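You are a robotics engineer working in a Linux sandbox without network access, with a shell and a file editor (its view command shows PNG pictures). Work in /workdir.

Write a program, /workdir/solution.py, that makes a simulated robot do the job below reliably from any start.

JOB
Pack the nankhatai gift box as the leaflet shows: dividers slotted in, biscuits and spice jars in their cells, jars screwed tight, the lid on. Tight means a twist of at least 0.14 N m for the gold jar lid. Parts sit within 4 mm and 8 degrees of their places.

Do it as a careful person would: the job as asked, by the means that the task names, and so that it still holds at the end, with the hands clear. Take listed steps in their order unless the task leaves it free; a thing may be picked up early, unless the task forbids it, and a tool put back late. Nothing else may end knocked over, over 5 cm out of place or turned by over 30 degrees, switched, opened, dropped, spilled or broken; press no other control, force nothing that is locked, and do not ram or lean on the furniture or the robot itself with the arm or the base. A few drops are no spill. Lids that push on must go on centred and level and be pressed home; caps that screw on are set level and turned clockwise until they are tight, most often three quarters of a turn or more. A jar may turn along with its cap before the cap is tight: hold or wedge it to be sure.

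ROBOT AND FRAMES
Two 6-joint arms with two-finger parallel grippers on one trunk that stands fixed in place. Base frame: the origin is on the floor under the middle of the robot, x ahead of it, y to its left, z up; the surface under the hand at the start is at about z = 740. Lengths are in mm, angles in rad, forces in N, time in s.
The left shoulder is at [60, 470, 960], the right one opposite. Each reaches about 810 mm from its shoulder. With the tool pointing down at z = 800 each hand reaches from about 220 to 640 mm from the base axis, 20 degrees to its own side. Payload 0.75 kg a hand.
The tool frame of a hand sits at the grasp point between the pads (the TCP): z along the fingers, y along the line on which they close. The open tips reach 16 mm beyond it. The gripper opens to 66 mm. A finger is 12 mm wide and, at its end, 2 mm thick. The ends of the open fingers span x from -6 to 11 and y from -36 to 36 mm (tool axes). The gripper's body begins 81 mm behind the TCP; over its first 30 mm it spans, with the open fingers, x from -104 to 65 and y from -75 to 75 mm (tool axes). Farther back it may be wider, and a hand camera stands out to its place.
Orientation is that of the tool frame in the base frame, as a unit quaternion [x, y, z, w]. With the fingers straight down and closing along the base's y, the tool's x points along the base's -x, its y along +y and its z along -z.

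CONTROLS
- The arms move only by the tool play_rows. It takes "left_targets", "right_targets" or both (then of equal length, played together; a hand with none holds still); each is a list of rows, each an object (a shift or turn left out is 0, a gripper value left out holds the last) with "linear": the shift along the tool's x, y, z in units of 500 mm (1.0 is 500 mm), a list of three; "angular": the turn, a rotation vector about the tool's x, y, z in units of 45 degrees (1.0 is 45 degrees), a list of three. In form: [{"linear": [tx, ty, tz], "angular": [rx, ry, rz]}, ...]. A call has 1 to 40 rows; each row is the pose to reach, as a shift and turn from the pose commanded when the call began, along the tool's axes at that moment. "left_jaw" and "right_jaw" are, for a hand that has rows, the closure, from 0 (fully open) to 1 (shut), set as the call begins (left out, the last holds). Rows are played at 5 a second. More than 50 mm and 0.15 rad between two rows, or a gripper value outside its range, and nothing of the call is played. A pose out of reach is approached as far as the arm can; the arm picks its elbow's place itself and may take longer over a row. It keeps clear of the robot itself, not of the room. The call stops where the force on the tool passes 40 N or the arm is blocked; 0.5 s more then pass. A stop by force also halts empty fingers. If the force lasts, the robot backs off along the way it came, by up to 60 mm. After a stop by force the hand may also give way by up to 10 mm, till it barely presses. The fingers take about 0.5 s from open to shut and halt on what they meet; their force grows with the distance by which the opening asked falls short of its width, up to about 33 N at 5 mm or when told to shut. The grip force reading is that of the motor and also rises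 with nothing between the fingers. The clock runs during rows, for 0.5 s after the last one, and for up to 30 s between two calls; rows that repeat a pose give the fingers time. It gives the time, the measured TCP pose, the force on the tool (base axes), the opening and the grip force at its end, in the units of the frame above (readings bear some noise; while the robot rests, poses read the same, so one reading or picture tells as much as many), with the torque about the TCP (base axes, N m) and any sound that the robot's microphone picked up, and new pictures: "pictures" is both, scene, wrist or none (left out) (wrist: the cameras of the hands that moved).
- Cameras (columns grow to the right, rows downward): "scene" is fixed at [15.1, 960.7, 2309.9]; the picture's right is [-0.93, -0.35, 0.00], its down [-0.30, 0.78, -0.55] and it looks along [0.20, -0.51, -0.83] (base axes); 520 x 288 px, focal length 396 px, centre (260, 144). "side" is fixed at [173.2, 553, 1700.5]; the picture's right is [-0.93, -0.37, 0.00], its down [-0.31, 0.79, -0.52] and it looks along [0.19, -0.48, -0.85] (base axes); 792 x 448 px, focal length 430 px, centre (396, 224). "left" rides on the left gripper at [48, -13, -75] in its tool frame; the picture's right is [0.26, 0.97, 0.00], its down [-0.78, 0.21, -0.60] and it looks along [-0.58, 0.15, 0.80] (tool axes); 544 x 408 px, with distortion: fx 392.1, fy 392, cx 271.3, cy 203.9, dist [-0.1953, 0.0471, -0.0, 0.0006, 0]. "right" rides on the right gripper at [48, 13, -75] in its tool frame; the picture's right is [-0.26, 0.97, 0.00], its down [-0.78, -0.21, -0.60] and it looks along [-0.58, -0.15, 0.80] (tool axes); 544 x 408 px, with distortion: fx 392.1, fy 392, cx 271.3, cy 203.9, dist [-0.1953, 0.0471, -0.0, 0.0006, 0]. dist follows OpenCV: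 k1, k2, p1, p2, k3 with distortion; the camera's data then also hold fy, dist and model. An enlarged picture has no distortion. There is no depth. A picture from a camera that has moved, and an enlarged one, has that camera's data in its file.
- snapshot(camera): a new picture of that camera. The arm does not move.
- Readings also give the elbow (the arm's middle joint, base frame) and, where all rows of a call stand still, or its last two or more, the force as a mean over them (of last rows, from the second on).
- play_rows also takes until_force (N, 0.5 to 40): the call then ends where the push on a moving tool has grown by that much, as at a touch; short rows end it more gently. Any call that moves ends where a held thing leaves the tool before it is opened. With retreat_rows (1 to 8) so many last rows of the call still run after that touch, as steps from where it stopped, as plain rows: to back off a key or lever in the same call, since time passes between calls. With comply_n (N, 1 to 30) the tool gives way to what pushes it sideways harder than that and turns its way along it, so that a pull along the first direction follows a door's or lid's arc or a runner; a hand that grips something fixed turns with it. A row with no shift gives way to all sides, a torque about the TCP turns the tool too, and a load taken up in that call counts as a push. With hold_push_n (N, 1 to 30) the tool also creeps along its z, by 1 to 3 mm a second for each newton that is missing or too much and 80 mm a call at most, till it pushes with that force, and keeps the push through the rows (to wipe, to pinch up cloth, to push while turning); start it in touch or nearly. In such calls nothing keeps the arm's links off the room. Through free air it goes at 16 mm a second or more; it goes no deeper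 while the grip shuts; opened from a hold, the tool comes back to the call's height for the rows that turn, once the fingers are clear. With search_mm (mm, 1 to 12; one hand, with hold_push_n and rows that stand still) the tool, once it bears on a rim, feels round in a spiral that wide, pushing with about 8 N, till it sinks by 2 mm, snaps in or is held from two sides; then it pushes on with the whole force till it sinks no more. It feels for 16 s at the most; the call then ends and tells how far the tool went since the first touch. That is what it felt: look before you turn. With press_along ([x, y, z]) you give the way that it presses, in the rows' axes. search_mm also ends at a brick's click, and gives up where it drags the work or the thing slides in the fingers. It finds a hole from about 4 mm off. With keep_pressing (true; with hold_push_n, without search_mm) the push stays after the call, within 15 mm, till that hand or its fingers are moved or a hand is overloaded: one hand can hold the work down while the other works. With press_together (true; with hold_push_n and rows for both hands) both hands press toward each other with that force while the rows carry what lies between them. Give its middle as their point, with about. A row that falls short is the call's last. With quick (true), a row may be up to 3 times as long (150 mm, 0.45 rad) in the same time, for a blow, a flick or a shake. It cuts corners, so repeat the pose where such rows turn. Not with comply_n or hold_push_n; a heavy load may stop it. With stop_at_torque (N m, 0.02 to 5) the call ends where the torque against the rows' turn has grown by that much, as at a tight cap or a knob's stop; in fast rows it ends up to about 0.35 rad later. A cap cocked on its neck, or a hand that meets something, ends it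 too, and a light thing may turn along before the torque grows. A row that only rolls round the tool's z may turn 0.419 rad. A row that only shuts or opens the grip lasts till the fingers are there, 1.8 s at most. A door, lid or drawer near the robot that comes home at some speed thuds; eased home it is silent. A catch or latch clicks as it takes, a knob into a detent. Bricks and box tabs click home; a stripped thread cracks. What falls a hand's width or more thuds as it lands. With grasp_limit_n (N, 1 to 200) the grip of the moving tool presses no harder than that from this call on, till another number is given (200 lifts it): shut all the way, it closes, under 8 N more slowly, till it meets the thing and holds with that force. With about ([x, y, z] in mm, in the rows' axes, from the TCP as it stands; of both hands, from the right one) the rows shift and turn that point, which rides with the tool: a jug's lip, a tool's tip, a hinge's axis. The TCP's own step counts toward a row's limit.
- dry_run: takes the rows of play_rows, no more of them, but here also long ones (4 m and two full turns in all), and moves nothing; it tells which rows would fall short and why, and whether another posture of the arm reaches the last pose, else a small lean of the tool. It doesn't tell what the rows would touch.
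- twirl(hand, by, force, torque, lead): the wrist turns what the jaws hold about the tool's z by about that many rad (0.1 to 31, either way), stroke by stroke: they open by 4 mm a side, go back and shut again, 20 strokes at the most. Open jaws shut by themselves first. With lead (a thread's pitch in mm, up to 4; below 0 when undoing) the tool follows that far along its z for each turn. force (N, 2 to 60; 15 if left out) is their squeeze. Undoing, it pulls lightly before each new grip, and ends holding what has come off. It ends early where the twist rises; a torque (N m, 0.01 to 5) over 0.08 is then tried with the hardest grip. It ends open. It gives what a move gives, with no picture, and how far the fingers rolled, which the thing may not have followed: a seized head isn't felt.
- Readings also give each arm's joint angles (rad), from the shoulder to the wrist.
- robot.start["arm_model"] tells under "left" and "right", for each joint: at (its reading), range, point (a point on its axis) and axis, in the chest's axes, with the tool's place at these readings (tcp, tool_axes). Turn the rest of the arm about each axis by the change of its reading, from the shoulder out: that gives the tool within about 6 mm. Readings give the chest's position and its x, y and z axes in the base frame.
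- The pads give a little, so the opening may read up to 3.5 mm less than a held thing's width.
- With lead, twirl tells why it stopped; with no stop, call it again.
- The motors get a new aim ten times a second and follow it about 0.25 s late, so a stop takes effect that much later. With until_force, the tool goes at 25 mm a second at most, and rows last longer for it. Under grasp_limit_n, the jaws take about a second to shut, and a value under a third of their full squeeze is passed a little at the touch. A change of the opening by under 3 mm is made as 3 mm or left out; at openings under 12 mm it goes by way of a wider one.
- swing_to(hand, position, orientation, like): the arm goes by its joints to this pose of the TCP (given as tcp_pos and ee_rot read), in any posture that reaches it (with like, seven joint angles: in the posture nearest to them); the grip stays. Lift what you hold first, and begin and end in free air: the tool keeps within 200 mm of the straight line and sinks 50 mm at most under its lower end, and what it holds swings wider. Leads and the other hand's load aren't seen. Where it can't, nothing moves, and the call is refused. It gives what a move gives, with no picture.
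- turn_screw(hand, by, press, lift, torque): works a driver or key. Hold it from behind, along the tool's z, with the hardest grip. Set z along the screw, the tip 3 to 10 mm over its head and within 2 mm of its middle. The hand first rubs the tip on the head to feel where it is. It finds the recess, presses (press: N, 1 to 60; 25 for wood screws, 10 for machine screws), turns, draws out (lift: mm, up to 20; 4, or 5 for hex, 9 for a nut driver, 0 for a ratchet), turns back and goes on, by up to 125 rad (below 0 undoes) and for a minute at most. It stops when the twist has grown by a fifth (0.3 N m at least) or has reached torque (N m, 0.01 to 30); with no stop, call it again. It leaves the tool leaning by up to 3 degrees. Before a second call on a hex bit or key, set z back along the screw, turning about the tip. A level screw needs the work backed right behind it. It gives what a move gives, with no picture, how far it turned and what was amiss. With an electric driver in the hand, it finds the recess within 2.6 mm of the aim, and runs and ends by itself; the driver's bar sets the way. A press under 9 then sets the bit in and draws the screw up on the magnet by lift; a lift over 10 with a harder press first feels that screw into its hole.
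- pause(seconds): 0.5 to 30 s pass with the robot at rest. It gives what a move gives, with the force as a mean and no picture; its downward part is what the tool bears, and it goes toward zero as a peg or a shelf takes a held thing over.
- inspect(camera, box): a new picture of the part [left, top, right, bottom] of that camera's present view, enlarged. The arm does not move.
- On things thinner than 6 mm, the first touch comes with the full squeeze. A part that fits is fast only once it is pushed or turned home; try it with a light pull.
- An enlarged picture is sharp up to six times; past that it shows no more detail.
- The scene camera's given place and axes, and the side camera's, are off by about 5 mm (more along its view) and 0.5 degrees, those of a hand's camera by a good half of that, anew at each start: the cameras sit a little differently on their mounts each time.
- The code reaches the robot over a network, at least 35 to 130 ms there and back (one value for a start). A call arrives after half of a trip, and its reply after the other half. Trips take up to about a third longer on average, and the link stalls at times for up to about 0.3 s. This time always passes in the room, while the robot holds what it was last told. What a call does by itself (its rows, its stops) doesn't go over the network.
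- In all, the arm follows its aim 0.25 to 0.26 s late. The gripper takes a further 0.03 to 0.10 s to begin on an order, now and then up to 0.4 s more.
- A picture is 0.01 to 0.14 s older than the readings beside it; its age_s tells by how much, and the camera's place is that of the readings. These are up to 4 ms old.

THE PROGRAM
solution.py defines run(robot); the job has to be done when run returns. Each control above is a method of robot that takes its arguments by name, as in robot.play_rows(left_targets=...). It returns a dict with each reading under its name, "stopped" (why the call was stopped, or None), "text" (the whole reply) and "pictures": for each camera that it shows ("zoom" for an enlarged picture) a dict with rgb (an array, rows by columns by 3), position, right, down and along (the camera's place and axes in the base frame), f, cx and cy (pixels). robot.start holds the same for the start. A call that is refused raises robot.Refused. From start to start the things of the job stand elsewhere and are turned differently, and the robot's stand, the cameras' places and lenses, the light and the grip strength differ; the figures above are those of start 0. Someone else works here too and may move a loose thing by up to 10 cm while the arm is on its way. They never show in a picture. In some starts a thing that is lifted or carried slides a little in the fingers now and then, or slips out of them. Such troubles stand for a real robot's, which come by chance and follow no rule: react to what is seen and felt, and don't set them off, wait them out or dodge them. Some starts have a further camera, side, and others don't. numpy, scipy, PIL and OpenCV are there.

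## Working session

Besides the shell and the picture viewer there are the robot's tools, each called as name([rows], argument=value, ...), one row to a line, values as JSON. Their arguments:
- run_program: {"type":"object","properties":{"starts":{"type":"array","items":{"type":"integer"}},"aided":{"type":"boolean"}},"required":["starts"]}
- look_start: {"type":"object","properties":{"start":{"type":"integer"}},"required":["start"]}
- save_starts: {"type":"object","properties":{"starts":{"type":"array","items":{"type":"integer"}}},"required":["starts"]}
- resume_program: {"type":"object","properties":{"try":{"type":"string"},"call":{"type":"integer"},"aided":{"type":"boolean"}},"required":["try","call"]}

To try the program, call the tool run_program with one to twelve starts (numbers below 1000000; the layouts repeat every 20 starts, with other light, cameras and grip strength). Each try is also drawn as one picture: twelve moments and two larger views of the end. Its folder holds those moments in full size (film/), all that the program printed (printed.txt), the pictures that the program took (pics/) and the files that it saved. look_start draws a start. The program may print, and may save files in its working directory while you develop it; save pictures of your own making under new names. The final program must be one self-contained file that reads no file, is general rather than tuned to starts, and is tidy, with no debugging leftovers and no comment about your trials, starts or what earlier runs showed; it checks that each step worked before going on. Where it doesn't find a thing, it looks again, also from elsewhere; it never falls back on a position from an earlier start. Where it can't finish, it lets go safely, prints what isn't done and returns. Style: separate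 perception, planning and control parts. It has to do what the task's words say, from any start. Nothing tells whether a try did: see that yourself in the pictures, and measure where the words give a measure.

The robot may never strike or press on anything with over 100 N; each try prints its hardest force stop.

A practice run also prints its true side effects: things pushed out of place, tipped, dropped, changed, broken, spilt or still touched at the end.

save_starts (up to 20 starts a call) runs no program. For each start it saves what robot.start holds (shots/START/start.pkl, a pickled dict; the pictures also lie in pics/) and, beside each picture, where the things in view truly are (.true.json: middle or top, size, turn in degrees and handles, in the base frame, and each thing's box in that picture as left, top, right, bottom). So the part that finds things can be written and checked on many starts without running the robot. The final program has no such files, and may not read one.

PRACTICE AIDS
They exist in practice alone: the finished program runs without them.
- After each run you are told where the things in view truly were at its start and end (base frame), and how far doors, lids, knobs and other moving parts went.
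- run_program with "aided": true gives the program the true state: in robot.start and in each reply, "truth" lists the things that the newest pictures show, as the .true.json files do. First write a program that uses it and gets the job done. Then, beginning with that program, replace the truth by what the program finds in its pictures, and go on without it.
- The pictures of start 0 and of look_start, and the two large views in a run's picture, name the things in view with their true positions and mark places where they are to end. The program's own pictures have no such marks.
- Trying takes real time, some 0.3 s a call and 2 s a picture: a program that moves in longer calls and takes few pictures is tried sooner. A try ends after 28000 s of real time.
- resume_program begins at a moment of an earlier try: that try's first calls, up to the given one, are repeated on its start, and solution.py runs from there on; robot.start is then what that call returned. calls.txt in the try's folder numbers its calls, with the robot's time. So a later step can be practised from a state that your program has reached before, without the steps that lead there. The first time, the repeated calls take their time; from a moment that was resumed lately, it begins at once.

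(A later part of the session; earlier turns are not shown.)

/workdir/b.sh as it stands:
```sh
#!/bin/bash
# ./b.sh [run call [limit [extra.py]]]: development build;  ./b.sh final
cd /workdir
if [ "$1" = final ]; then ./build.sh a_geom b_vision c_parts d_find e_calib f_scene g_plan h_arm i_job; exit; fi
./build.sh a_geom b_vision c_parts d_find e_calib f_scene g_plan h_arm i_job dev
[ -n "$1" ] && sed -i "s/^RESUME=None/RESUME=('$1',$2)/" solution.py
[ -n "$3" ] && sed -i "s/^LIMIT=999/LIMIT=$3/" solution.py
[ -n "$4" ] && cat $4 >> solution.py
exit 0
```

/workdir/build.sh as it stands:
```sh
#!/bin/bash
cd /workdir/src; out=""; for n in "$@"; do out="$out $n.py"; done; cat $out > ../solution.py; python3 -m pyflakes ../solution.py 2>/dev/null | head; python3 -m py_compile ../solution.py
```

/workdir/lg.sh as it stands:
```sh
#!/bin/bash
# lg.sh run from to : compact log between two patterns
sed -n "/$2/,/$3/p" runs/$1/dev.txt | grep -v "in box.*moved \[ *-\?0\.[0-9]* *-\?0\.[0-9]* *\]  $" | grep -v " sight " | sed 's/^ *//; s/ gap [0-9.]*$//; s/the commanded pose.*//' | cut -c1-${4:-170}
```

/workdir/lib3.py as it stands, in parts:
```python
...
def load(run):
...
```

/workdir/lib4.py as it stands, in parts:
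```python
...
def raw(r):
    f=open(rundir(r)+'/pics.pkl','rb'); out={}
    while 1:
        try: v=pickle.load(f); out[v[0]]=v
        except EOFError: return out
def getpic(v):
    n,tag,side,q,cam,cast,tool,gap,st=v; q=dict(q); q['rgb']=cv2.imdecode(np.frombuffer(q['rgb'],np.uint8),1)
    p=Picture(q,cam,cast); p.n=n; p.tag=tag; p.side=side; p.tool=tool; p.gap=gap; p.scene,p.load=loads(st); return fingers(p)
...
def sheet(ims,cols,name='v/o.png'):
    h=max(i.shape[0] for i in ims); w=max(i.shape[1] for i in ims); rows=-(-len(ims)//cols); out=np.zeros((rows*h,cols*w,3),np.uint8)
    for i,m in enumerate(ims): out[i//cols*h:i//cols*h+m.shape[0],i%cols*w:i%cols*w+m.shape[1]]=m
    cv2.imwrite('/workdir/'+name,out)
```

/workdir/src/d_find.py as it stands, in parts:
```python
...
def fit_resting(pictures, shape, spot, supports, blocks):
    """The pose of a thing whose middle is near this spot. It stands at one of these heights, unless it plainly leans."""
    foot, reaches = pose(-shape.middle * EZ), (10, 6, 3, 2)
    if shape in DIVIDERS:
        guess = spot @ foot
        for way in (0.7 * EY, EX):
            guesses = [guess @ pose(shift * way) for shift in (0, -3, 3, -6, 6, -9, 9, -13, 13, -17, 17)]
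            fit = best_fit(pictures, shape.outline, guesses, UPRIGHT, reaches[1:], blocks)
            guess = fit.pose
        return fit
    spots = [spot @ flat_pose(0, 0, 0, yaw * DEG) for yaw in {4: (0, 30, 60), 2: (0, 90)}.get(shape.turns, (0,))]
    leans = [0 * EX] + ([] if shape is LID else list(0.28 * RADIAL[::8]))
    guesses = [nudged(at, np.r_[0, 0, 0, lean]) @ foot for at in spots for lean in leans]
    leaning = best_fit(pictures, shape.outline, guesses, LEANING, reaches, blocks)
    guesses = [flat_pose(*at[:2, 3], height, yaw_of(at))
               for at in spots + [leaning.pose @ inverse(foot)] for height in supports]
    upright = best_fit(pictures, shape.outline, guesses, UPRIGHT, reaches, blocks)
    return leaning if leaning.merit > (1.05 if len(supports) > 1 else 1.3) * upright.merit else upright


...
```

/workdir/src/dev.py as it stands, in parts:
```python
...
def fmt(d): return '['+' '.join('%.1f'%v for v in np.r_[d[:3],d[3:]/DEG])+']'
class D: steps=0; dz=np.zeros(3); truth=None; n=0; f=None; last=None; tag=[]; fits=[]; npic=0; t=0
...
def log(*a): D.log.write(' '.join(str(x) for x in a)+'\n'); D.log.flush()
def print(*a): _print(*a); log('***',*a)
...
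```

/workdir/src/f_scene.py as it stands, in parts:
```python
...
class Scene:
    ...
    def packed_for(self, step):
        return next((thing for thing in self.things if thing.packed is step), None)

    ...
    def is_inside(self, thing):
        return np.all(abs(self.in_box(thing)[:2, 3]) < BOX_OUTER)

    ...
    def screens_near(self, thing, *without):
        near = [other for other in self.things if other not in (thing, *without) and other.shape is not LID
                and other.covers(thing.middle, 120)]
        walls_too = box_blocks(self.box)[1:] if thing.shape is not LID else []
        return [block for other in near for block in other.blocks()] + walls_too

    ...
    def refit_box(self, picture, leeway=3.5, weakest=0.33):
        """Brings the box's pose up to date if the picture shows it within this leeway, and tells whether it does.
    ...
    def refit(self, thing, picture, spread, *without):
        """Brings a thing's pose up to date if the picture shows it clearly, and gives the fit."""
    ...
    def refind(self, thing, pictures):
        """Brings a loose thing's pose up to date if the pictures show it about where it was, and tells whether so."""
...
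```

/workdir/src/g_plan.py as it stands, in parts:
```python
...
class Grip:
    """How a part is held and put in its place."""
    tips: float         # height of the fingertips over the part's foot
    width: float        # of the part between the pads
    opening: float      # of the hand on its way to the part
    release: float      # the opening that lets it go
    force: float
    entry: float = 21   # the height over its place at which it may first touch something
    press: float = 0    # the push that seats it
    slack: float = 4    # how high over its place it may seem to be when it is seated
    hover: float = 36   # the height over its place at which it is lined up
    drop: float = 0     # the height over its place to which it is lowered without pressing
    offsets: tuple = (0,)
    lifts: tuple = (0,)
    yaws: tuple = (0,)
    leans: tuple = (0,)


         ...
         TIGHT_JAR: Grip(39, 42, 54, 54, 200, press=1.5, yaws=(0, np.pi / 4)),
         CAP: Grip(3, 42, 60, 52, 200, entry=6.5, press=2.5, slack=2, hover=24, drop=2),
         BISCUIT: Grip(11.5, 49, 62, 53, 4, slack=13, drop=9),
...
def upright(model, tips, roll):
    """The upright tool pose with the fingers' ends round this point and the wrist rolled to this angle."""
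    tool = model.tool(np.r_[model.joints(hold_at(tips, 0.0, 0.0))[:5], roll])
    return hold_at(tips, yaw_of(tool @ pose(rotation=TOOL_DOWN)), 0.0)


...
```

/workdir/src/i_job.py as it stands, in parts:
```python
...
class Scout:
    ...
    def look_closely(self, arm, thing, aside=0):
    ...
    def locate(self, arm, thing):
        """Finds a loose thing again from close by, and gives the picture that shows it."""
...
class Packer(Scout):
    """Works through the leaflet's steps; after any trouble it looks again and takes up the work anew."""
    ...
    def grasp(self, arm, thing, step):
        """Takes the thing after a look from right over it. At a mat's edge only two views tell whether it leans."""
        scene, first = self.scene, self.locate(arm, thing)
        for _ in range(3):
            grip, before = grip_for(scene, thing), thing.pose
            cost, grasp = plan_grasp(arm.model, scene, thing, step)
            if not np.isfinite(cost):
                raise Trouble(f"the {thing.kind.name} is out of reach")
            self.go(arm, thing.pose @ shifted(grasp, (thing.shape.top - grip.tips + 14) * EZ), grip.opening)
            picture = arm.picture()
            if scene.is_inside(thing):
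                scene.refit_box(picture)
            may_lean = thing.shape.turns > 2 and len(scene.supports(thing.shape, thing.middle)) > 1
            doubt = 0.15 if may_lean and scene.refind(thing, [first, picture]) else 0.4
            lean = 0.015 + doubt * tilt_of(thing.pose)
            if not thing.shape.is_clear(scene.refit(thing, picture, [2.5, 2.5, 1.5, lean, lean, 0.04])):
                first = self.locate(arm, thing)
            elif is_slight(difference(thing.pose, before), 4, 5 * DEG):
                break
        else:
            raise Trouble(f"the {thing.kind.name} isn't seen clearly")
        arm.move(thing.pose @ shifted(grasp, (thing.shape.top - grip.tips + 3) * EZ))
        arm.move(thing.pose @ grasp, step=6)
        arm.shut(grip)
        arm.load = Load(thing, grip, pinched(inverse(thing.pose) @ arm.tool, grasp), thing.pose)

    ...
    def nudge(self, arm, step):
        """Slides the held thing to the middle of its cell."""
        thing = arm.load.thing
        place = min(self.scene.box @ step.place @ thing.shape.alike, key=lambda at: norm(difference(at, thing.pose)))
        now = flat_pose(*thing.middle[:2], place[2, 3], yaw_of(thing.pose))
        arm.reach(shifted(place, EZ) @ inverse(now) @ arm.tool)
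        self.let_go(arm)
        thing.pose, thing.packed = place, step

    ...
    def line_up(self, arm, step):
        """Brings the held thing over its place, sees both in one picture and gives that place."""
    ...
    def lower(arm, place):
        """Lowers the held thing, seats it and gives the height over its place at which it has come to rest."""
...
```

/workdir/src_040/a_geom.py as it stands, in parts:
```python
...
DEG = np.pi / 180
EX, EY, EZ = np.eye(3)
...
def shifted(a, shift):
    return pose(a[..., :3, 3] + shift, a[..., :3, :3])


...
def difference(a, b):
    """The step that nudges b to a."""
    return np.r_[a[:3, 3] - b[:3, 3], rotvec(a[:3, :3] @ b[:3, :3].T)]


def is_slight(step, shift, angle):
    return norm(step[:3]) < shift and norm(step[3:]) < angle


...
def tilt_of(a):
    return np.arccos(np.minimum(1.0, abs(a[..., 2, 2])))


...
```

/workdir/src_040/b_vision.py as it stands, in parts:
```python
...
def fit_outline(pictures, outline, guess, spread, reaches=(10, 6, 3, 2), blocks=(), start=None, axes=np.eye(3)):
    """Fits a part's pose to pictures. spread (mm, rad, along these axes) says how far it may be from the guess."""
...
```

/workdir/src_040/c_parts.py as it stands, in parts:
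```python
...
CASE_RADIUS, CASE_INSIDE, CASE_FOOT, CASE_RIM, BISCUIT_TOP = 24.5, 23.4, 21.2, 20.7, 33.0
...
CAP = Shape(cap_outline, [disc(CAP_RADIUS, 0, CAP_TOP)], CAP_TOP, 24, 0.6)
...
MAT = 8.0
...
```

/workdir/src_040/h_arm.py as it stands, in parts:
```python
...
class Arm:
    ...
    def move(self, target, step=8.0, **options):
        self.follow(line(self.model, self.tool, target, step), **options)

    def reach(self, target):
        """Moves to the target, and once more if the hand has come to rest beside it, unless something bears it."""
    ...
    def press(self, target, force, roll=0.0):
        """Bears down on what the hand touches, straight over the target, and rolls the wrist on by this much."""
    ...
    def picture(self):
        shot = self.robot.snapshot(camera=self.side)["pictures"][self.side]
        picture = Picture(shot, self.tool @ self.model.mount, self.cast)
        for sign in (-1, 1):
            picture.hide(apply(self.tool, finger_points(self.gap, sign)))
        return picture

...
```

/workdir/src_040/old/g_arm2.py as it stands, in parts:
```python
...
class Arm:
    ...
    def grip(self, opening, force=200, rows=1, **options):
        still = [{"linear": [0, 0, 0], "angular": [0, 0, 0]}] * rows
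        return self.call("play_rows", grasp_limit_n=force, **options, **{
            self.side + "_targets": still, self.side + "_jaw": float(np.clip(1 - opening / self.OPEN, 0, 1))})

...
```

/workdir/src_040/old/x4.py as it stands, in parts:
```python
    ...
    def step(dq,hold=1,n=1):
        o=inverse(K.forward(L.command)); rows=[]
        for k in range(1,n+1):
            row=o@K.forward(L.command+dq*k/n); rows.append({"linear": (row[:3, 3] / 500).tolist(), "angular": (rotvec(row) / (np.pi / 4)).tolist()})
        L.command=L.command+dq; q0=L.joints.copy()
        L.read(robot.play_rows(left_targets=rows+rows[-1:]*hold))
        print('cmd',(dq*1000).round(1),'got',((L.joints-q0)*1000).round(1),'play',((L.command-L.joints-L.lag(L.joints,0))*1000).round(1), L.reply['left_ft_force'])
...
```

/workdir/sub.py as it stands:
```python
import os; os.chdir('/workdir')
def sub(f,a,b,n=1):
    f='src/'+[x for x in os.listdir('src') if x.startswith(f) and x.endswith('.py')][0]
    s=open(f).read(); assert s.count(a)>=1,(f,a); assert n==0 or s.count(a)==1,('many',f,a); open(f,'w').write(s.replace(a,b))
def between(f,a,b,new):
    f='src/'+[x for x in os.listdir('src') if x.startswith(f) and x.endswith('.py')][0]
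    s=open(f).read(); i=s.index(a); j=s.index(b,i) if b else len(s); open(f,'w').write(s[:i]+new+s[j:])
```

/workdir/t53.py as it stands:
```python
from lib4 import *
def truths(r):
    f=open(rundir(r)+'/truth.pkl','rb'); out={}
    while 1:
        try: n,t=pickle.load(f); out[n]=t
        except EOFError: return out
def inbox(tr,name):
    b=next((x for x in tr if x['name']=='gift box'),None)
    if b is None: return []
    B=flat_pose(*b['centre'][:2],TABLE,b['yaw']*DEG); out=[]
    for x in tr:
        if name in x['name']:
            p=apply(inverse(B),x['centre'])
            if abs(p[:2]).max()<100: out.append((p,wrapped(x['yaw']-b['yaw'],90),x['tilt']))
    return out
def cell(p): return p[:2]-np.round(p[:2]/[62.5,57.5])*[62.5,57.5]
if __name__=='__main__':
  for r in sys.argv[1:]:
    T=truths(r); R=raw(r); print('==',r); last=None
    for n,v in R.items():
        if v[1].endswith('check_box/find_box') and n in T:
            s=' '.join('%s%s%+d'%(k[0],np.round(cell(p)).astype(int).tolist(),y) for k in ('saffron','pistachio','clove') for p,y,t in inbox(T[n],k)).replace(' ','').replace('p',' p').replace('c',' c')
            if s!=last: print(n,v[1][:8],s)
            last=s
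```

View /workdir/v/o.png

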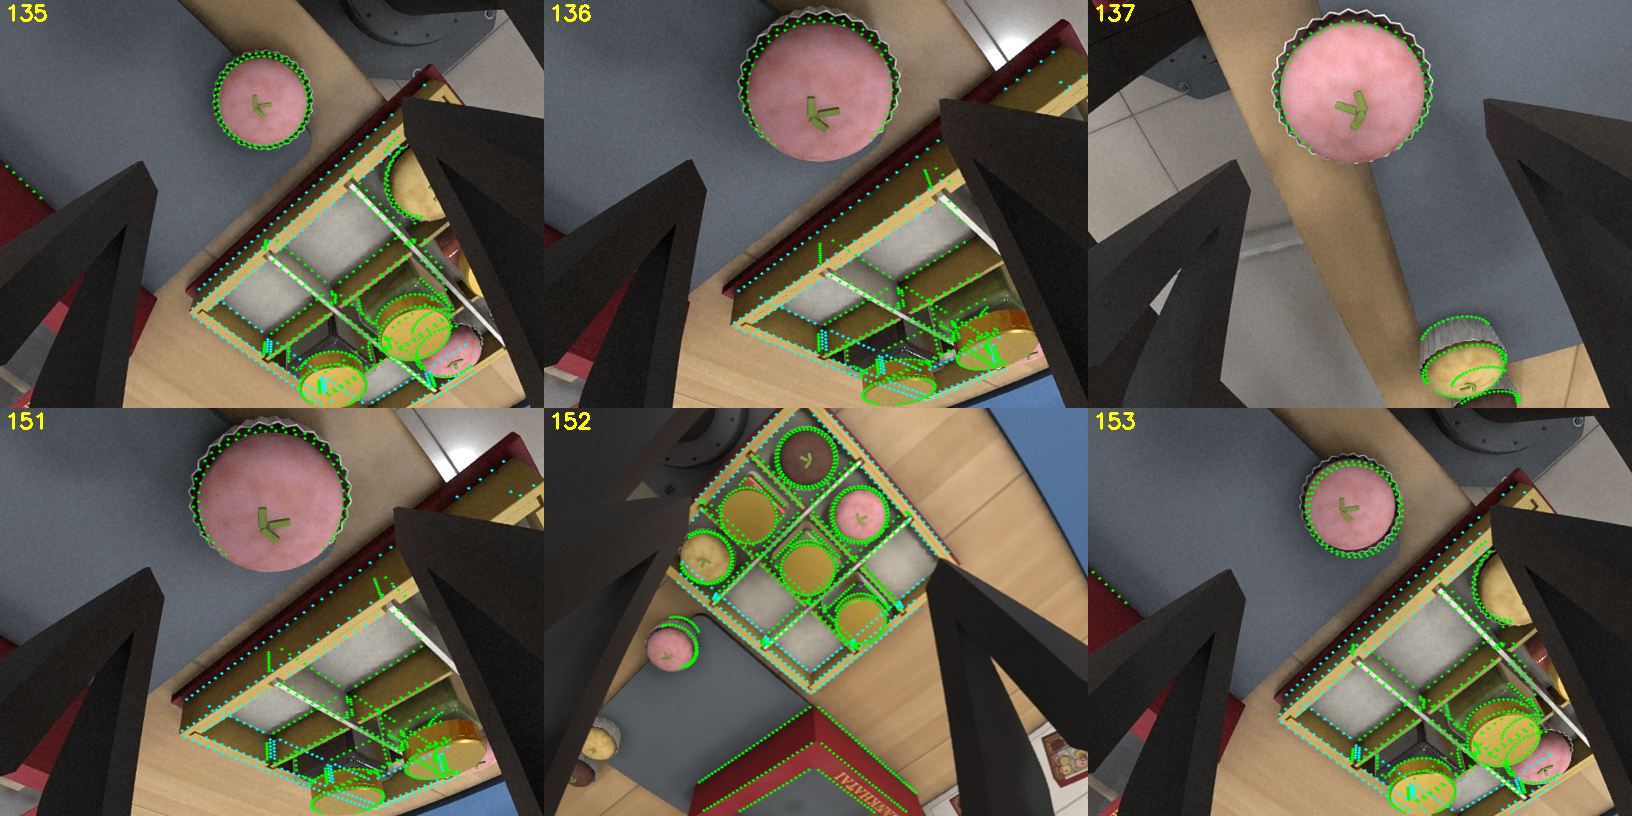

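```bash
cd /workdir; cat > e.py <<'EOF'
from sub import *
sub('d_','''    return leaning if leaning.merit > (1.05 if len(supports) > 1 else 1.3) * upright.merit else upright''',
'''    is_astride = len(supports) > 1 and tilt_of(leaning.pose) > MAT / (2 * CASE_RADIUS)
    return leaning if leaning.merit > (1.05 if is_astride else 1.3) * upright.merit else upright''')
sub('i_','''        scene, first = self.scene, self.locate(arm, thing)
        for _ in range(3):''','''        scene, pictures = self.scene, [self.locate(arm, thing)]
        for attempt in (1, 2, 3):''')
sub('i_','''            picture = arm.picture()
            if scene.is_inside(thing):
                scene.refit_box(picture)
            may_lean''','''            pictures.append(arm.picture())
            if scene.is_inside(thing):
                scene.refit_box(pictures[-1])
            may_lean''')
sub('i_','scene.refind(thing, [first, picture])','scene.refind(thing, pictures)')
sub('i_','''scene.refit(thing, picture, [2.5, 2.5, 1.5, lean, lean, 0.04])):
                first = self.locate(arm, thing)
            elif is_slight(difference(thing.pose, before), 4, 5 * DEG):''','''scene.refit(thing, pictures[-1], [2.5, 2.5, 1.5, lean, lean, 0.04])):
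                pictures = [self.locate(arm, thing)]
            elif is_slight(difference(thing.pose, before), 4, 5 * DEG * attempt):''')
EOF
python3 e.py; grep "STEP [478] " runs/046_start2*/dev.txt | awk '{print $1,$2,$(NF-4)}' | tr '\n' ';'; echo; ./lg.sh 046_start201 "STEP 7 " "STEP 9" | cut -c1-120 | head -70
```

```text
runs/046_start200/dev.txt:STEP 4 206;runs/046_start200/dev.txt:STEP 7 244;runs/046_start200/dev.txt:STEP 8 268;runs/046_start200/dev.txt:STEP 4 568;runs/046_start201/dev.txt:STEP 4 296;runs/046_start201/dev.txt:STEP 7 360;runs/046_start201/dev.txt:STEP 8 399;runs/046_start203/dev.txt:STEP 4 224;runs/046_start203/dev.txt:STEP 7 266;runs/046_start203/dev.txt:STEP 8 291;runs/046_start204/dev.txt:STEP 4 187;runs/046_start204/dev.txt:STEP 7 262;runs/046_start204/dev.txt:STEP 8 283;runs/046_start207/dev.txt:STEP 4 172;runs/046_start207/dev.txt:STEP 8 232;runs/046_start207/dev.txt:STEP 7 256;runs/046_start209/dev.txt:STEP 4 183;runs/046_start209/dev.txt:STEP 8 246;runs/046_start209/dev.txt:STEP 7 269;runs/046_start210/dev.txt:STEP 4 186;runs/046_start210/dev.txt:STEP 7 252;runs/046_start210/dev.txt:STEP 8 276;runs/046_start211/dev.txt:STEP 4 195;runs/046_start211/dev.txt:STEP 7 238;runs/046_start211/dev.txt:STEP 7 257;runs/046_start211/dev.txt:STEP 8 294;runs/046_start211/dev.txt:STEP 4 744;runs/046_start215/dev.txt:STEP 4 191;runs/046_start215/dev.txt:STEP 8 257;runs/046_start215/dev.txt:STEP 7 278;runs/046_start215/dev.txt:STEP 4 398;runs/046_start216/dev.txt:STEP 4 203;runs/046_start216/dev.txt:STEP 8 244;runs/046_start216/dev.txt:STEP 7 289;runs/046_start217/dev.txt:STEP 4 241;runs/046_start217/dev.txt:STEP 8 285;runs/046_start217/dev.txt:STEP 7 323;runs/046_start217/dev.txt:STEP 4 457;runs/046_start217/dev.txt:STEP 4 477;runs/046_start217/dev.txt:STEP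 4 501;runs/046_start217/dev.txt:STEP 4 520;runs/046_start217/dev.txt:STEP 4 548;runs/046_start217/dev.txt:STEP 4 629;runs/046_start217/dev.txt:STEP 4 711;runs/046_start217/dev.txt:STEP 4 793;runs/046_start217/dev.txt:STEP 4 875;runs/046_start218/dev.txt:STEP 4 185;runs/046_start218/dev.txt:STEP 8 261;runs/046_start218/dev.txt:STEP 7 283;
STEP 7 lid on the saffron jar call 360 t 718 real 1681
p90 box 361/465 w0.63 [0.1 -0.2 -0.3 0.0 -0.4 0.0] 
locate left jar lid [314.8 201.7 750.9]
p91 resting 52/62 [-2.2 -0.1 -2.9 -0.0 -0.0 -0.1] z 747.9
p92 refit jar lid 48/49 [-0.7 0.9 0.6 -0.2 0.0 -0.0] 
move c367 [0.0 -1.4 1.5 -0.2 -0.0 0.0] e2.03 tilt 0
move c368 [0.2 0.1 -0.5 0.3 -0.4 0.2] e2.04 tilt 0
shut c369 40.6 [0.1 0.3 -0.1 0.1 -0.0 -0.0]
move c370 [-1.1 0.8 -0.2 0.3 0.5 -0.5] e2.03 tilt 0
p93 held 37/40 31/34 31/34 31/34 [0.0 -0.0 -0.3 0.0 -0.0 -0.0] 
p93 box 175/249 w0.60 [0.1 0.1 -0.2 0.1 -0.2 0.1] 
move c373 [0.1 -1.0 1.5 -0.3 -0.2 0.1] e1.22 tilt 0
move c374 [-1.2 1.2 -2.7 0.4 0.3 0.1] e1.22 tilt 0
move c375 [0.1 1.6 -2.2 0.5 0.1 -0.2] e1.21 tilt 0
move c376 [1.7 -2.2 4.6 -0.6 -0.5 -0.1] e1.21 tilt 0
press 2.5 [1.4 -1.8 6.5 -0.6 -0.3 -0.1] [0.6, -1.9, 5.6]
wiggle [0.1 -2.8 2.5 -0.6 -0.2 -0.1]
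press 2.5 [-1.9 0.3 3.1 0.1 0.2 -0.2] [-2.2, 2.8, 1.2]
lower 3.1 [-1.9 0.3 3.1 0.1 0.2 -0.2]
*** The jar lid has caught on something.
p94 box 276/363 w0.69 [-0.3 0.1 0.0 -0.2 -0.2 -0.1] 
p94 in box saffron jar 57/89 [-0.3 -1.2 0.1 0.0 0.0 -2.1] moved [-1.5  0.2]  
p95 held 38/40 37/40 37/40 30/34 [0.1 0.1 -0.1 0.0 -0.0 0.0] 
p95 box 187/267 w0.59 [0.0 -0.2 -0.0 0.1 -0.2 0.1] 
move c388 [3.1 -1.4 1.3 -0.4 -0.3 -0.0] e1.21 tilt 0
move c389 [0.3 1.4 -2.1 0.3 -0.0 -0.0] e1.22 tilt 0
move c390 [-0.2 0.5 -0.4 0.0 0.1 0.1] e1.22 tilt 0
move c391 [0.3 -0.3 3.6 -0.5 -0.3 -0.0] e1.23 tilt 0
press 2.5 [-1.5 2.3 2.5 0.2 0.3 -0.0] [0.4, 1.5, 2.5]
wiggle [-0.6 -0.2 1.2 -0.1 -0.3 -0.4]
press 2.5 [-0.8 -0.0 0.5 -0.2 -0.3 -0.4] [-0.6, -0.2, 6.3]
lower 0.5 [-0.7 -0.1 0.5 -0.2 -0.3 -0.4]
p96 box 426/613 w0.58 [0.5 0.4 -0.2 0.0 -0.4 -0.1] 
STEP 8 lid on the pistachio jar call 399 t 787 real 1826
p97 box 369/433 w0.82 [-0.0 0.1 -0.1 0.1 -0.3 0.1] 
locate left jar lid [281.3 116.5 749.9]
p98 resting 53/57 [-1.4 -0.5 -5.0 -2.2 -10.3 -0.4] z 745.2
p99 resting 107/119 [-1.1 0.5 1.4 0.3 -14.9 -1.0] z 746.7
p99 refit jar lid 58/60 [-0.2 0.0 -0.4 -1.0 -0.8 -0.3] 
p100 resting 106/111 [0.1 -0.1 0.4 -1.9 -16.6 0.9] z 746.8
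p100 refit jar lid 56/57 [-0.1 -0.3 -0.4 -0.1 0.4 -0.1] 
move c408 [-0.2 -0.2 1.4 -0.0 0.0 0.1] e1.99 tilt 12
move c409 [-2.2 2.0 -1.7 0.1 0.1 -0.0] e2.00 tilt 12
shut c410 40.3 [0.3 -0.4 0.2 -0.1 -0.0 0.0]
move c411 [0.9 0.6 -0.7 0.2 0.0 0.3] e1.99 tilt 12
p101 held 31/44 41/44 41/44 41/44 [-0.4 -0.0 -1.8 0.3 -1.0 -0.0] 
p101 box 204/243 w0.77 [-0.5 -0.3 0.5 0.1 -0.1 0.0] 
move c414 [-0.2 2.1 0.5 0.3 -0.3 0.3] e0.98 tilt 5
move c415 [-1.2 -0.6 -3.0 0.4 0.5 -0.2] e0.96 tilt 5
move c416 [0.0 0.8 -3.5 0.1 -0.3 0.1] e0.98 tilt 5
move c417 [0.2 -0.7 4.1 -0.5 -0.1 -0.0] e0.98 tilt 5
press 2.5 [-0.8 1.3 3.7 0.3 0.4 -0.1] [-1.9, 1.9, 1.6]
wiggle [1.7 -0.9 3.0 -0.1 -0.1 0.0]
press 2.5 [-0.2 1.6 2.0 0.5 0.3 -0.1] [-1.7, 4.8, 2.1]
lower 2.0 [-0.3 1.7 2.0 0.5 0.3 -0.1]
*** The jar lid has caught on something.
p102 box 411/520 w0.68 [-0.1 0.2 -0.2 -0.1 -0.4 -0.1] 
p102 in box pistachio jar 20/92 [-0.5 0.1 0.0 0.0 0.0 -0.2] moved [0.2 2.3] BAD 
p103 held 13/44 42/47 42/47 40/49 [2.8 -0.1 -1.8 -0.1 21.2 0.0] 
p103 box 231/267 w0.82 [0.1 -0.2 0.3 0.0 -0.3 0.0] 
p104 held 38/47 38/47 38/47 38/47 [-0.0 -0.0 -0.0 -0.0 0.0 0.0] 
p104 box 147/189 w0.66 [-0.5 0.3 0.5 0.1 -0.3 0.1] 
move c431 [-2.2 -1.0 0.1 0.0 0.6 0.1] e1.47 tilt 26
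move c432 [0.4 1.3 -2.0 0.2 -0.3 -0.2] e1.49 tilt 26
move c433 [-0.1 2.8 -2.5 0.5 -0.1 0.1] e1.49 tilt 26
move c434 [-0.5 -0.2 3.0 -0.1 0.3 0.0] e1.48 tilt 26
press 2.5 [-1.6 2.1 1.7 0.8 0.7 0.2] [-4.4, 8.5, 2.3]
press 2.5 [-0.9 0.8 1.8 0.4 0.5 0.3] [-2.9, 4.8, 6.5]
lower 1.8 [-1.1 1.0 1.8 0.4 0.5 0.3]
p105 box 407/605 w0.57 [0.9 0.0 0.1 0.0 -0.3 0.0] 
```

```bash
cd /workdir; cat > xa.py <<'EOF'
_lower=Packer.lower
OFFS=[(-2.5,-2.5),(0,3.5),(3,0)]
def _low(arm,place):
    if arm.load.thing.shape is not CAP or not OFFS: return _lower(arm,place)
    off=np.r_[OFFS.pop(),0]; hold=arm.load.hold
    arm.reach(shifted(place,off+11*EZ)@hold); arm.move(shifted(place,off+2*EZ)@hold,step=4,touch=True); arm.press(shifted(place,off)@hold,2.5); arm.press(shifted(place,off)@hold,2.5)
    log('EXP',off,fmt(difference(arm.load.thing.pose,place))); return 0.0
Packer.lower=staticmethod(_low)
_cp=Packer.check_part
def _chk(s,arm,thing,step):
    if thing.shape is CAP:
        for aside in (0,25):
            p=s.look_closely(arm,thing,aside); s.scene.refit_box(p)
            f=fit_outline([p],cap_outline,thing.pose,[2,2,2,.15,.15,.01],(8,4,2),s.scene.screens_near(thing,s.scene.packed_for(step.jar)))
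            log('EXP p%d free fit %d/%d'%(D.npic,f.matched,f.seen),fmt(difference(f.pose,thing.pose)),[(x['centre'],x['tilt']) for x in D.truth if 'jar lid' in x['name']])
    return _cp(s,arm,thing,step)
Packer.check_part=_chk
EOF
./b.sh 046_start209 246 7 xa.py
```

```text
(no output)
```

resume_program(try="046_start209", call=246, aided=true)

```text
start 209: the program ran to its end; ended at 844 s after 250 calls; force stops 0; side effects: none; picture: runs/047_start209/film.png
truly, at the start (base frame, mm): gift box middle [495.0, 24.0, 753.0], turned -88.0 degrees; long divider middle [480.0, 300.0, 758.0], turned -90.0 degrees; long divider middle [520.0, 300.0, 758.0], turned -90.0 degrees; short divider middle [560.0, 300.0, 758.0], turned -90.0 degrees; short divider middle [600.0, 300.0, 758.0], turned -90.0 degrees; square saffron jar middle [394.0, 353.0, 770.0], turned 165.0 degrees; square pistachio jar middle [400.0, 185.0, 770.0], turned 169.0 degrees; square clove jar middle [435.0, 446.0, 766.0], turned -164.0 degrees; cardamom biscuit case middle [401.0, -239.0, 764.0], turned -92.0 degrees; rose biscuit case middle [334.0, -155.0, 764.0], turned -92.0 degrees; cocoa biscuit case middle [401.0, -324.0, 764.0], turned -93.0 degrees; cocoa biscuit case middle [404.0, -157.0, 764.0], turned -92.0 degrees; rose biscuit case middle [426.0, -434.0, 756.0], turned -32.0 degrees; cardamom biscuit case middle [331.0, -236.0, 764.0], turned -92.0 degrees; gift box lid middle [546.0, -244.0, 786.0], turned -92.0 degrees; gold jar lid middle [298.0, 364.0, 754.0], turned 140.0 degrees
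truly, at the end (base frame, mm): gift box middle [373.0, 46.0, 753.0], turned -104.0 degrees; long divider middle [345.0, 54.0, 756.0], turned -104.0 degrees; long divider middle [401.0, 39.0, 756.0], turned -104.0 degrees; short divider middle [380.0, 77.0, 756.0], turned -14.0 degrees; short divider middle [365.0, 16.0, 756.0], turned -14.0 degrees; square saffron jar middle [387.0, 108.0, 768.0], turned 166.0 degrees; square pistachio jar middle [372.0, 45.0, 768.0], turned 167.0 degrees; square clove jar middle [355.0, -17.0, 768.0], turned 76.0 degrees; cardamom biscuit case middle [401.0, -239.0, 764.0], turned -92.0 degrees; rose biscuit case middle [334.0, -155.0, 764.0], turned -92.0 degrees; cocoa biscuit case middle [401.0, -324.0, 764.0], turned -93.0 degrees; cocoa biscuit case middle [404.0, -157.0, 764.0], turned -92.0 degrees; rose biscuit case middle [426.0, -434.0, 756.0], turned -32.0 degrees; cardamom biscuit case middle [331.0, -236.0, 764.0], turned -92.0 degrees; gift box lid middle [546.0, -244.0, 786.0], turned -92.0 degrees; gold jar lid middle [387.0, 108.0, 787.0], turned 148.0 degrees
The saffron jar isn't in its place.
The saffron jar isn't in its place.
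Giving up: limit.
Not done: clove jar screwed tight; cocoa biscuit in its place; rose biscuit in its place; cardamom biscuit in its place; cardamom biscuit in its place; rose biscuit in its place; cocoa biscuit in its place; box lid in its place.
```

```bash
cd /workdir; grep "EXP\|STEP\|stroke\|\*\*\*\|lower" runs/047_start209/dev.txt | cut -c1-170
```

```text
STEP 8 lid on the pistachio jar call 246 t 0 real 0
EXP [3 0 0] [2.4 -0.7 6.2 -0.2 -0.1 0.1]
  lower 0.0 [2.4 -0.7 6.2 -0.2 -0.1 0.1]
EXP p77 free fit 59/65 [-0.2 0.2 2.2 -0.3 9.8 0.0] []
EXP p78 free fit 63/67 [0.7 0.6 2.5 0.1 9.2 0.0] []
STEP 7 lid on the saffron jar call 273 t 513 real 65
EXP [0.  3.5 0. ] [-0.4 4.2 6.2 0.2 -0.1 0.1]
  lower 0.0 [-0.4 4.2 6.2 0.2 -0.1 0.1]
EXP p85 free fit 53/64 [1.6 -2.4 1.9 -7.4 9.0 -0.1] [([390.0, 107.0, 793.0], 13)]
EXP p86 free fit 56/67 [1.4 -1.7 2.9 -7.9 9.4 0.0] [([390.0, 107.0, 793.0], 13)]
STEP 9 lid on the clove jar call 301 t 547 real 128
EXP [-2.5 -2.5  0. ] [-3.6 -2.1 0.0 0.2 0.3 -0.2]
  lower 0.0 [-3.6 -2.1 0.0 0.2 0.3 -0.2]
EXP p92 free fit 51/62 [0.5 -0.5 0.9 -0.7 0.1 -0.0] [([390.0, 107.0, 793.0], 13)]
EXP p93 free fit 60/66 [0.7 -0.3 0.7 -0.2 0.3 -0.0] [([390.0, 107.0, 793.0], 13)]
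STEP 10 saffron jar screwed tight call 326 t 587 real 196
     stroke False [ 0.2  1.  -5.6] q2.54 gap 40.9 : -1 -2 -1 3 2 5 -5 1 1 -1 -1 -1 0 4 3 0 1 -2
     stroke False [-0.7  0.2 -5. ] q2.30 gap 40.6 : 6 -2 6 -0 7 -0 5 2 1 6 2 3 -1 -1 4 2 4 1 1 3 8 1
     stroke True [-0.4  1.3 -2. ] q-1.57 gap 40.6 : 1 -3 9 14 13 12 18 17 17 32
STEP 11 pistachio jar screwed tight call 403 t 713 real 483
     stroke False [ 0.9 -0.1 -3.2] q2.84 gap 40.9 : -2 -4 1 -2 -0 -4 -4 -4 2 -2 -1 -2 -2 -2 -1 -4 -4 -0 -0
     stroke True [ 1.   1.1 -2. ] q-1.69 gap 40.2 : -0 7 9 10 13 14 10 13 14 17 24 23
*** The saffron jar isn't in its place.
STEP 4 saffron jar in its place call 460 t 801 real 674
*** The saffron jar isn't in its place.
STEP 4 saffron jar in its place call 481 t 824 real 712
*** Giving up: limit.
*** Not done: clove jar screwed tight; cocoa biscuit in its place; rose biscuit in its place; cardamom biscuit in its place; cardamom biscuit in its place; rose biscuit i
```

```bash
cd /workdir; cat t71.py; python3 t71.py 30 | cut -c1-200
```

```text
import glob,re,os,sys
for d in sorted(glob.glob('runs/0[3-9]*')):
    f=d+'/dev.txt'
    if not os.path.exists(f) or os.path.basename(d)<(sys.argv[1] if len(sys.argv)>1 else '031'): continue
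    L=open(f).read().split('\n'); step='STEP ? ? ?'; out=[]; i0=0
    steps=sum(l.startswith('STEP') for l in L)
    for i,l in enumerate(L):
        if l.startswith('STEP'): step=l; i0=i
        if '!!' in l and 'held thing left' in l:
            ctx=[x.split()[0] for x in L[i0:i] if x.strip() and not x.strip().startswith('p')]
            k=ctx[::-1].index('shut') if 'shut' in ctx else -1
            out.append('%s@r%s a%d c%s'%(' '.join(step.split()[2:4]),re.search(r'row (\d+)',l).group(1),k,l.split()[1]))
        if 'slipped out' in l: out.append('SLIPPED '+' '.join(step.split()[2:4]))
    print(os.path.basename(d),steps,out)
```

```bash
cd /workdir; python3 t71.py 036 | cut -c1-200 | grep -v "^04[1-57]"
```

```text
036_start107 0 []
037_start107 0 ['? ?@r4 a8 c369']
038_start121 10 []
038_start123 23 ['pistachio jar@r5 a1 c206']
038_start124 20 []
038_start127 22 []
038_start135 8 []
038_start136 21 []
038_start137 11 []
038_start138 23 []
039_start141 22 []
039_start147 25 ['cocoa biscuit@r6 a1 c540']
039_start150 21 []
039_start151 0 []
039_start155 25 ['cocoa biscuit@r5 a0 c610']
039_start156 23 []
039_start157 21 []
039_start158 22 ['rose biscuit@r5 a0 c505']
040_start160 23 []
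040_start162 22 []
040_start163 28 ['rose biscuit@r18 a1 c554', 'rose biscuit@r5 a1 c681', 'rose biscuit@r5 a1 c711', 'rose biscuit@r2 a3 c714', 'rose biscuit@r3 a-1 c715']
040_start165 24 []
040_start166 20 []
040_start168 24 []
040_start169 13 ['short divider@r7 a1 c162']
040_start171 22 []
040_start172 24 []
040_start173 27 ['rose biscuit@r5 a0 c597', 'cardamom biscuit@r5 a0 c727']
040_start174 22 []
040_start179 23 []
046_start200 23 []
046_start201 21 []
046_start203 22 []
046_start204 21 []
046_start207 22 []
046_start209 21 []
046_start210 22 []
046_start211 29 ['rose biscuit@r5 a0 c673']
046_start215 21 []
046_start216 21 []
046_start217 19 []
046_start218 25 []
```

```bash
cd /workdir; cat > e.py <<'EOF'
from sub import *
sub('g_','''    hover: float = 36 ''','''    doubt: float = 0    # how much higher it is still let go, because it may have taken hold of what is under it
    hover: float = 36 ''')
sub('g_','press=2.5, slack=2, hover=24','press=2.5, slack=2, doubt=2.4, hover=24')
sub('i_','''        thing = arm.load.thing
        for attempt in range(6):
            place = self.line_up(arm, step)
            if self.lower(arm, place) < arm.load.grip.slack + 0.3 * attempt:''','''        thing, grip = arm.load.thing, arm.load.grip
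        for attempt in range(6):
            place = self.line_up(arm, step)
            if self.lower(arm, place) < grip.slack + grip.doubt + 0.3 * attempt:''')
EOF
python3 e.py; cp -r src src_047; python3 - <<'EOF'
from t53 import *
for r,a,b,k in (('040_start163',122,140,'rose'),('040_start169',56,69,'short')):
    R=raw(r); T=truths(r)
    for n in range(a,b): print(n,R[n][1],R[n][2],[(x['centre'],x['yaw'],x['tilt']) for x in T[n] if k in x['name']])
R=raw('040_start163'); Q=raw('040_start169')
sheet([cv2.putText(getpic(X[n]).rgb[...,::-1].astype(np.uint8).copy(),str(n),(5,20),0,.7,(0,255,255),2) for X,n in [(R,n) for n in (125,126,127,128,129,130)]+[(Q,n) for n in (59,61,62)]],3)
EOF
```

```text
122 recover/check_box/measure/look_closely left [([282.0, -222.0, 762.0], -97.0, 18), ([279.0, 10.0, 769.0], 66.0, 80)]
123 recover/check_box/measure/look_closely left [([282.0, -222.0, 762.0], -97.0, 18), ([279.0, 10.0, 769.0], 66.0, 80)]
124 recover/check_box/measure/look_closely left [([282.0, -222.0, 762.0], -97.0, 18), ([279.0, 10.0, 769.0], 66.0, 80)]
125 do/locate/look_closely right [([282.0, -222.0, 762.0], -97.0, 18), ([279.0, 10.0, 769.0], 66.0, 80)]
126 do/grasp right [([282.0, -222.0, 762.0], -97.0, 18), ([279.0, 10.0, 769.0], 66.0, 80)]
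127 do/check_box/find_box right [([282.0, -222.0, 762.0], -97.0, 18), ([278.0, 10.0, 769.0], 66.0, 80)]
128 do/check_box/measure/look_closely right [([282.0, -222.0, 762.0], -97.0, 18), ([278.0, 10.0, 769.0], 66.0, 80)]
129 do/check_box/measure/look_closely right [([282.0, -222.0, 762.0], -97.0, 18), ([278.0, 10.0, 769.0], 66.0, 80)]
130 do/check_box/measure/look_closely right [([282.0, -222.0, 762.0], -97.0, 18), ([278.0, 10.0, 769.0], 66.0, 80)]
131 do/locate/look_closely right [([282.0, -222.0, 762.0], -97.0, 18), ([278.0, 10.0, 769.0], 66.0, 80)]
132 do/locate/look_closely right [([282.0, -222.0, 762.0], -97.0, 18), ([278.0, 10.0, 769.0], 66.0, 80)]
133 recover/check_box/find_box left [([282.0, -222.0, 762.0], -97.0, 18), ([278.0, 10.0, 769.0], 66.0, 80)]
134 recover/follow_traces left [([282.0, -222.0, 762.0], -97.0, 18), ([278.0, 10.0, 769.0], 66.0, 80)]
135 recover/follow_traces left [([282.0, -222.0, 762.0], -97.0, 18), ([278.0, 10.0, 769.0], 66.0, 80)]
136 do/locate/look_closely right [([282.0, -222.0, 762.0], -97.0, 18), ([278.0, 10.0, 769.0], 66.0, 80)]
137 do/grasp right [([282.0, -222.0, 762.0], -97.0, 18), ([278.0, 10.0, 769.0], 66.0, 80)]
138 do/put/line_up right [([282.0, -222.0, 762.0], -97.0, 18), ([278.0, 10.0, 769.0], 66.0, 80)]
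139 do/check_box/find_box right [([282.0, -222.0, 762.0], -97.0, 18), ([278.0, 10.0, 769.0], 66.0, 80)]
56 do/grasp left [([556.0, 301.0, 758.0], -90.0, 180), ([596.0, 301.0, 758.0], -90.0, 180)]
57 recover/check_box/find_box left [([565.0, 269.0, 754.0], -75.0, 115), ([596.0, 301.0, 758.0], -90.0, 180)]
58 do/locate/look_closely left [([565.0, 269.0, 754.0], -75.0, 115), ([596.0, 301.0, 758.0], -90.0, 180)]
59 do/locate/look_closely left [([565.0, 269.0, 754.0], -75.0, 115), ([596.0, 301.0, 758.0], -90.0, 180)]
60 recover/check_box/find_box left [([565.0, 269.0, 754.0], -75.0, 115), ([596.0, 301.0, 758.0], -90.0, 180)]
61 recover/follow_traces left [([565.0, 269.0, 754.0], -75.0, 115), ([596.0, 301.0, 758.0], -90.0, 180)]
62 recover/follow_traces left [([565.0, 269.0, 754.0], -75.0, 115), ([596.0, 301.0, 758.0], -90.0, 180)]
63 do/locate/look_closely left [([565.0, 269.0, 754.0], -75.0, 115), ([596.0, 301.0, 758.0], -90.0, 180)]
64 do/locate/look_closely left [([565.0, 269.0, 754.0], -75.0, 115), ([596.0, 301.0, 758.0], -90.0, 180)]
65 recover/check_box/find_box left [([565.0, 269.0, 754.0], -75.0, 115), ([596.0, 301.0, 758.0], -90.0, 180)]
66 recover/follow_traces left [([565.0, 269.0, 754.0], -75.0, 115), ([596.0, 301.0, 758.0], -90.0, 180)]
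67 recover/follow_traces left [([565.0, 269.0, 754.0], -75.0, 115), ([596.0, 301.0, 758.0], -90.0, 180)]
68 recover/follow_traces left [([565.0, 269.0, 754.0], -75.0, 115), ([596.0, 301.0, 758.0], -90.0, 180)]
```

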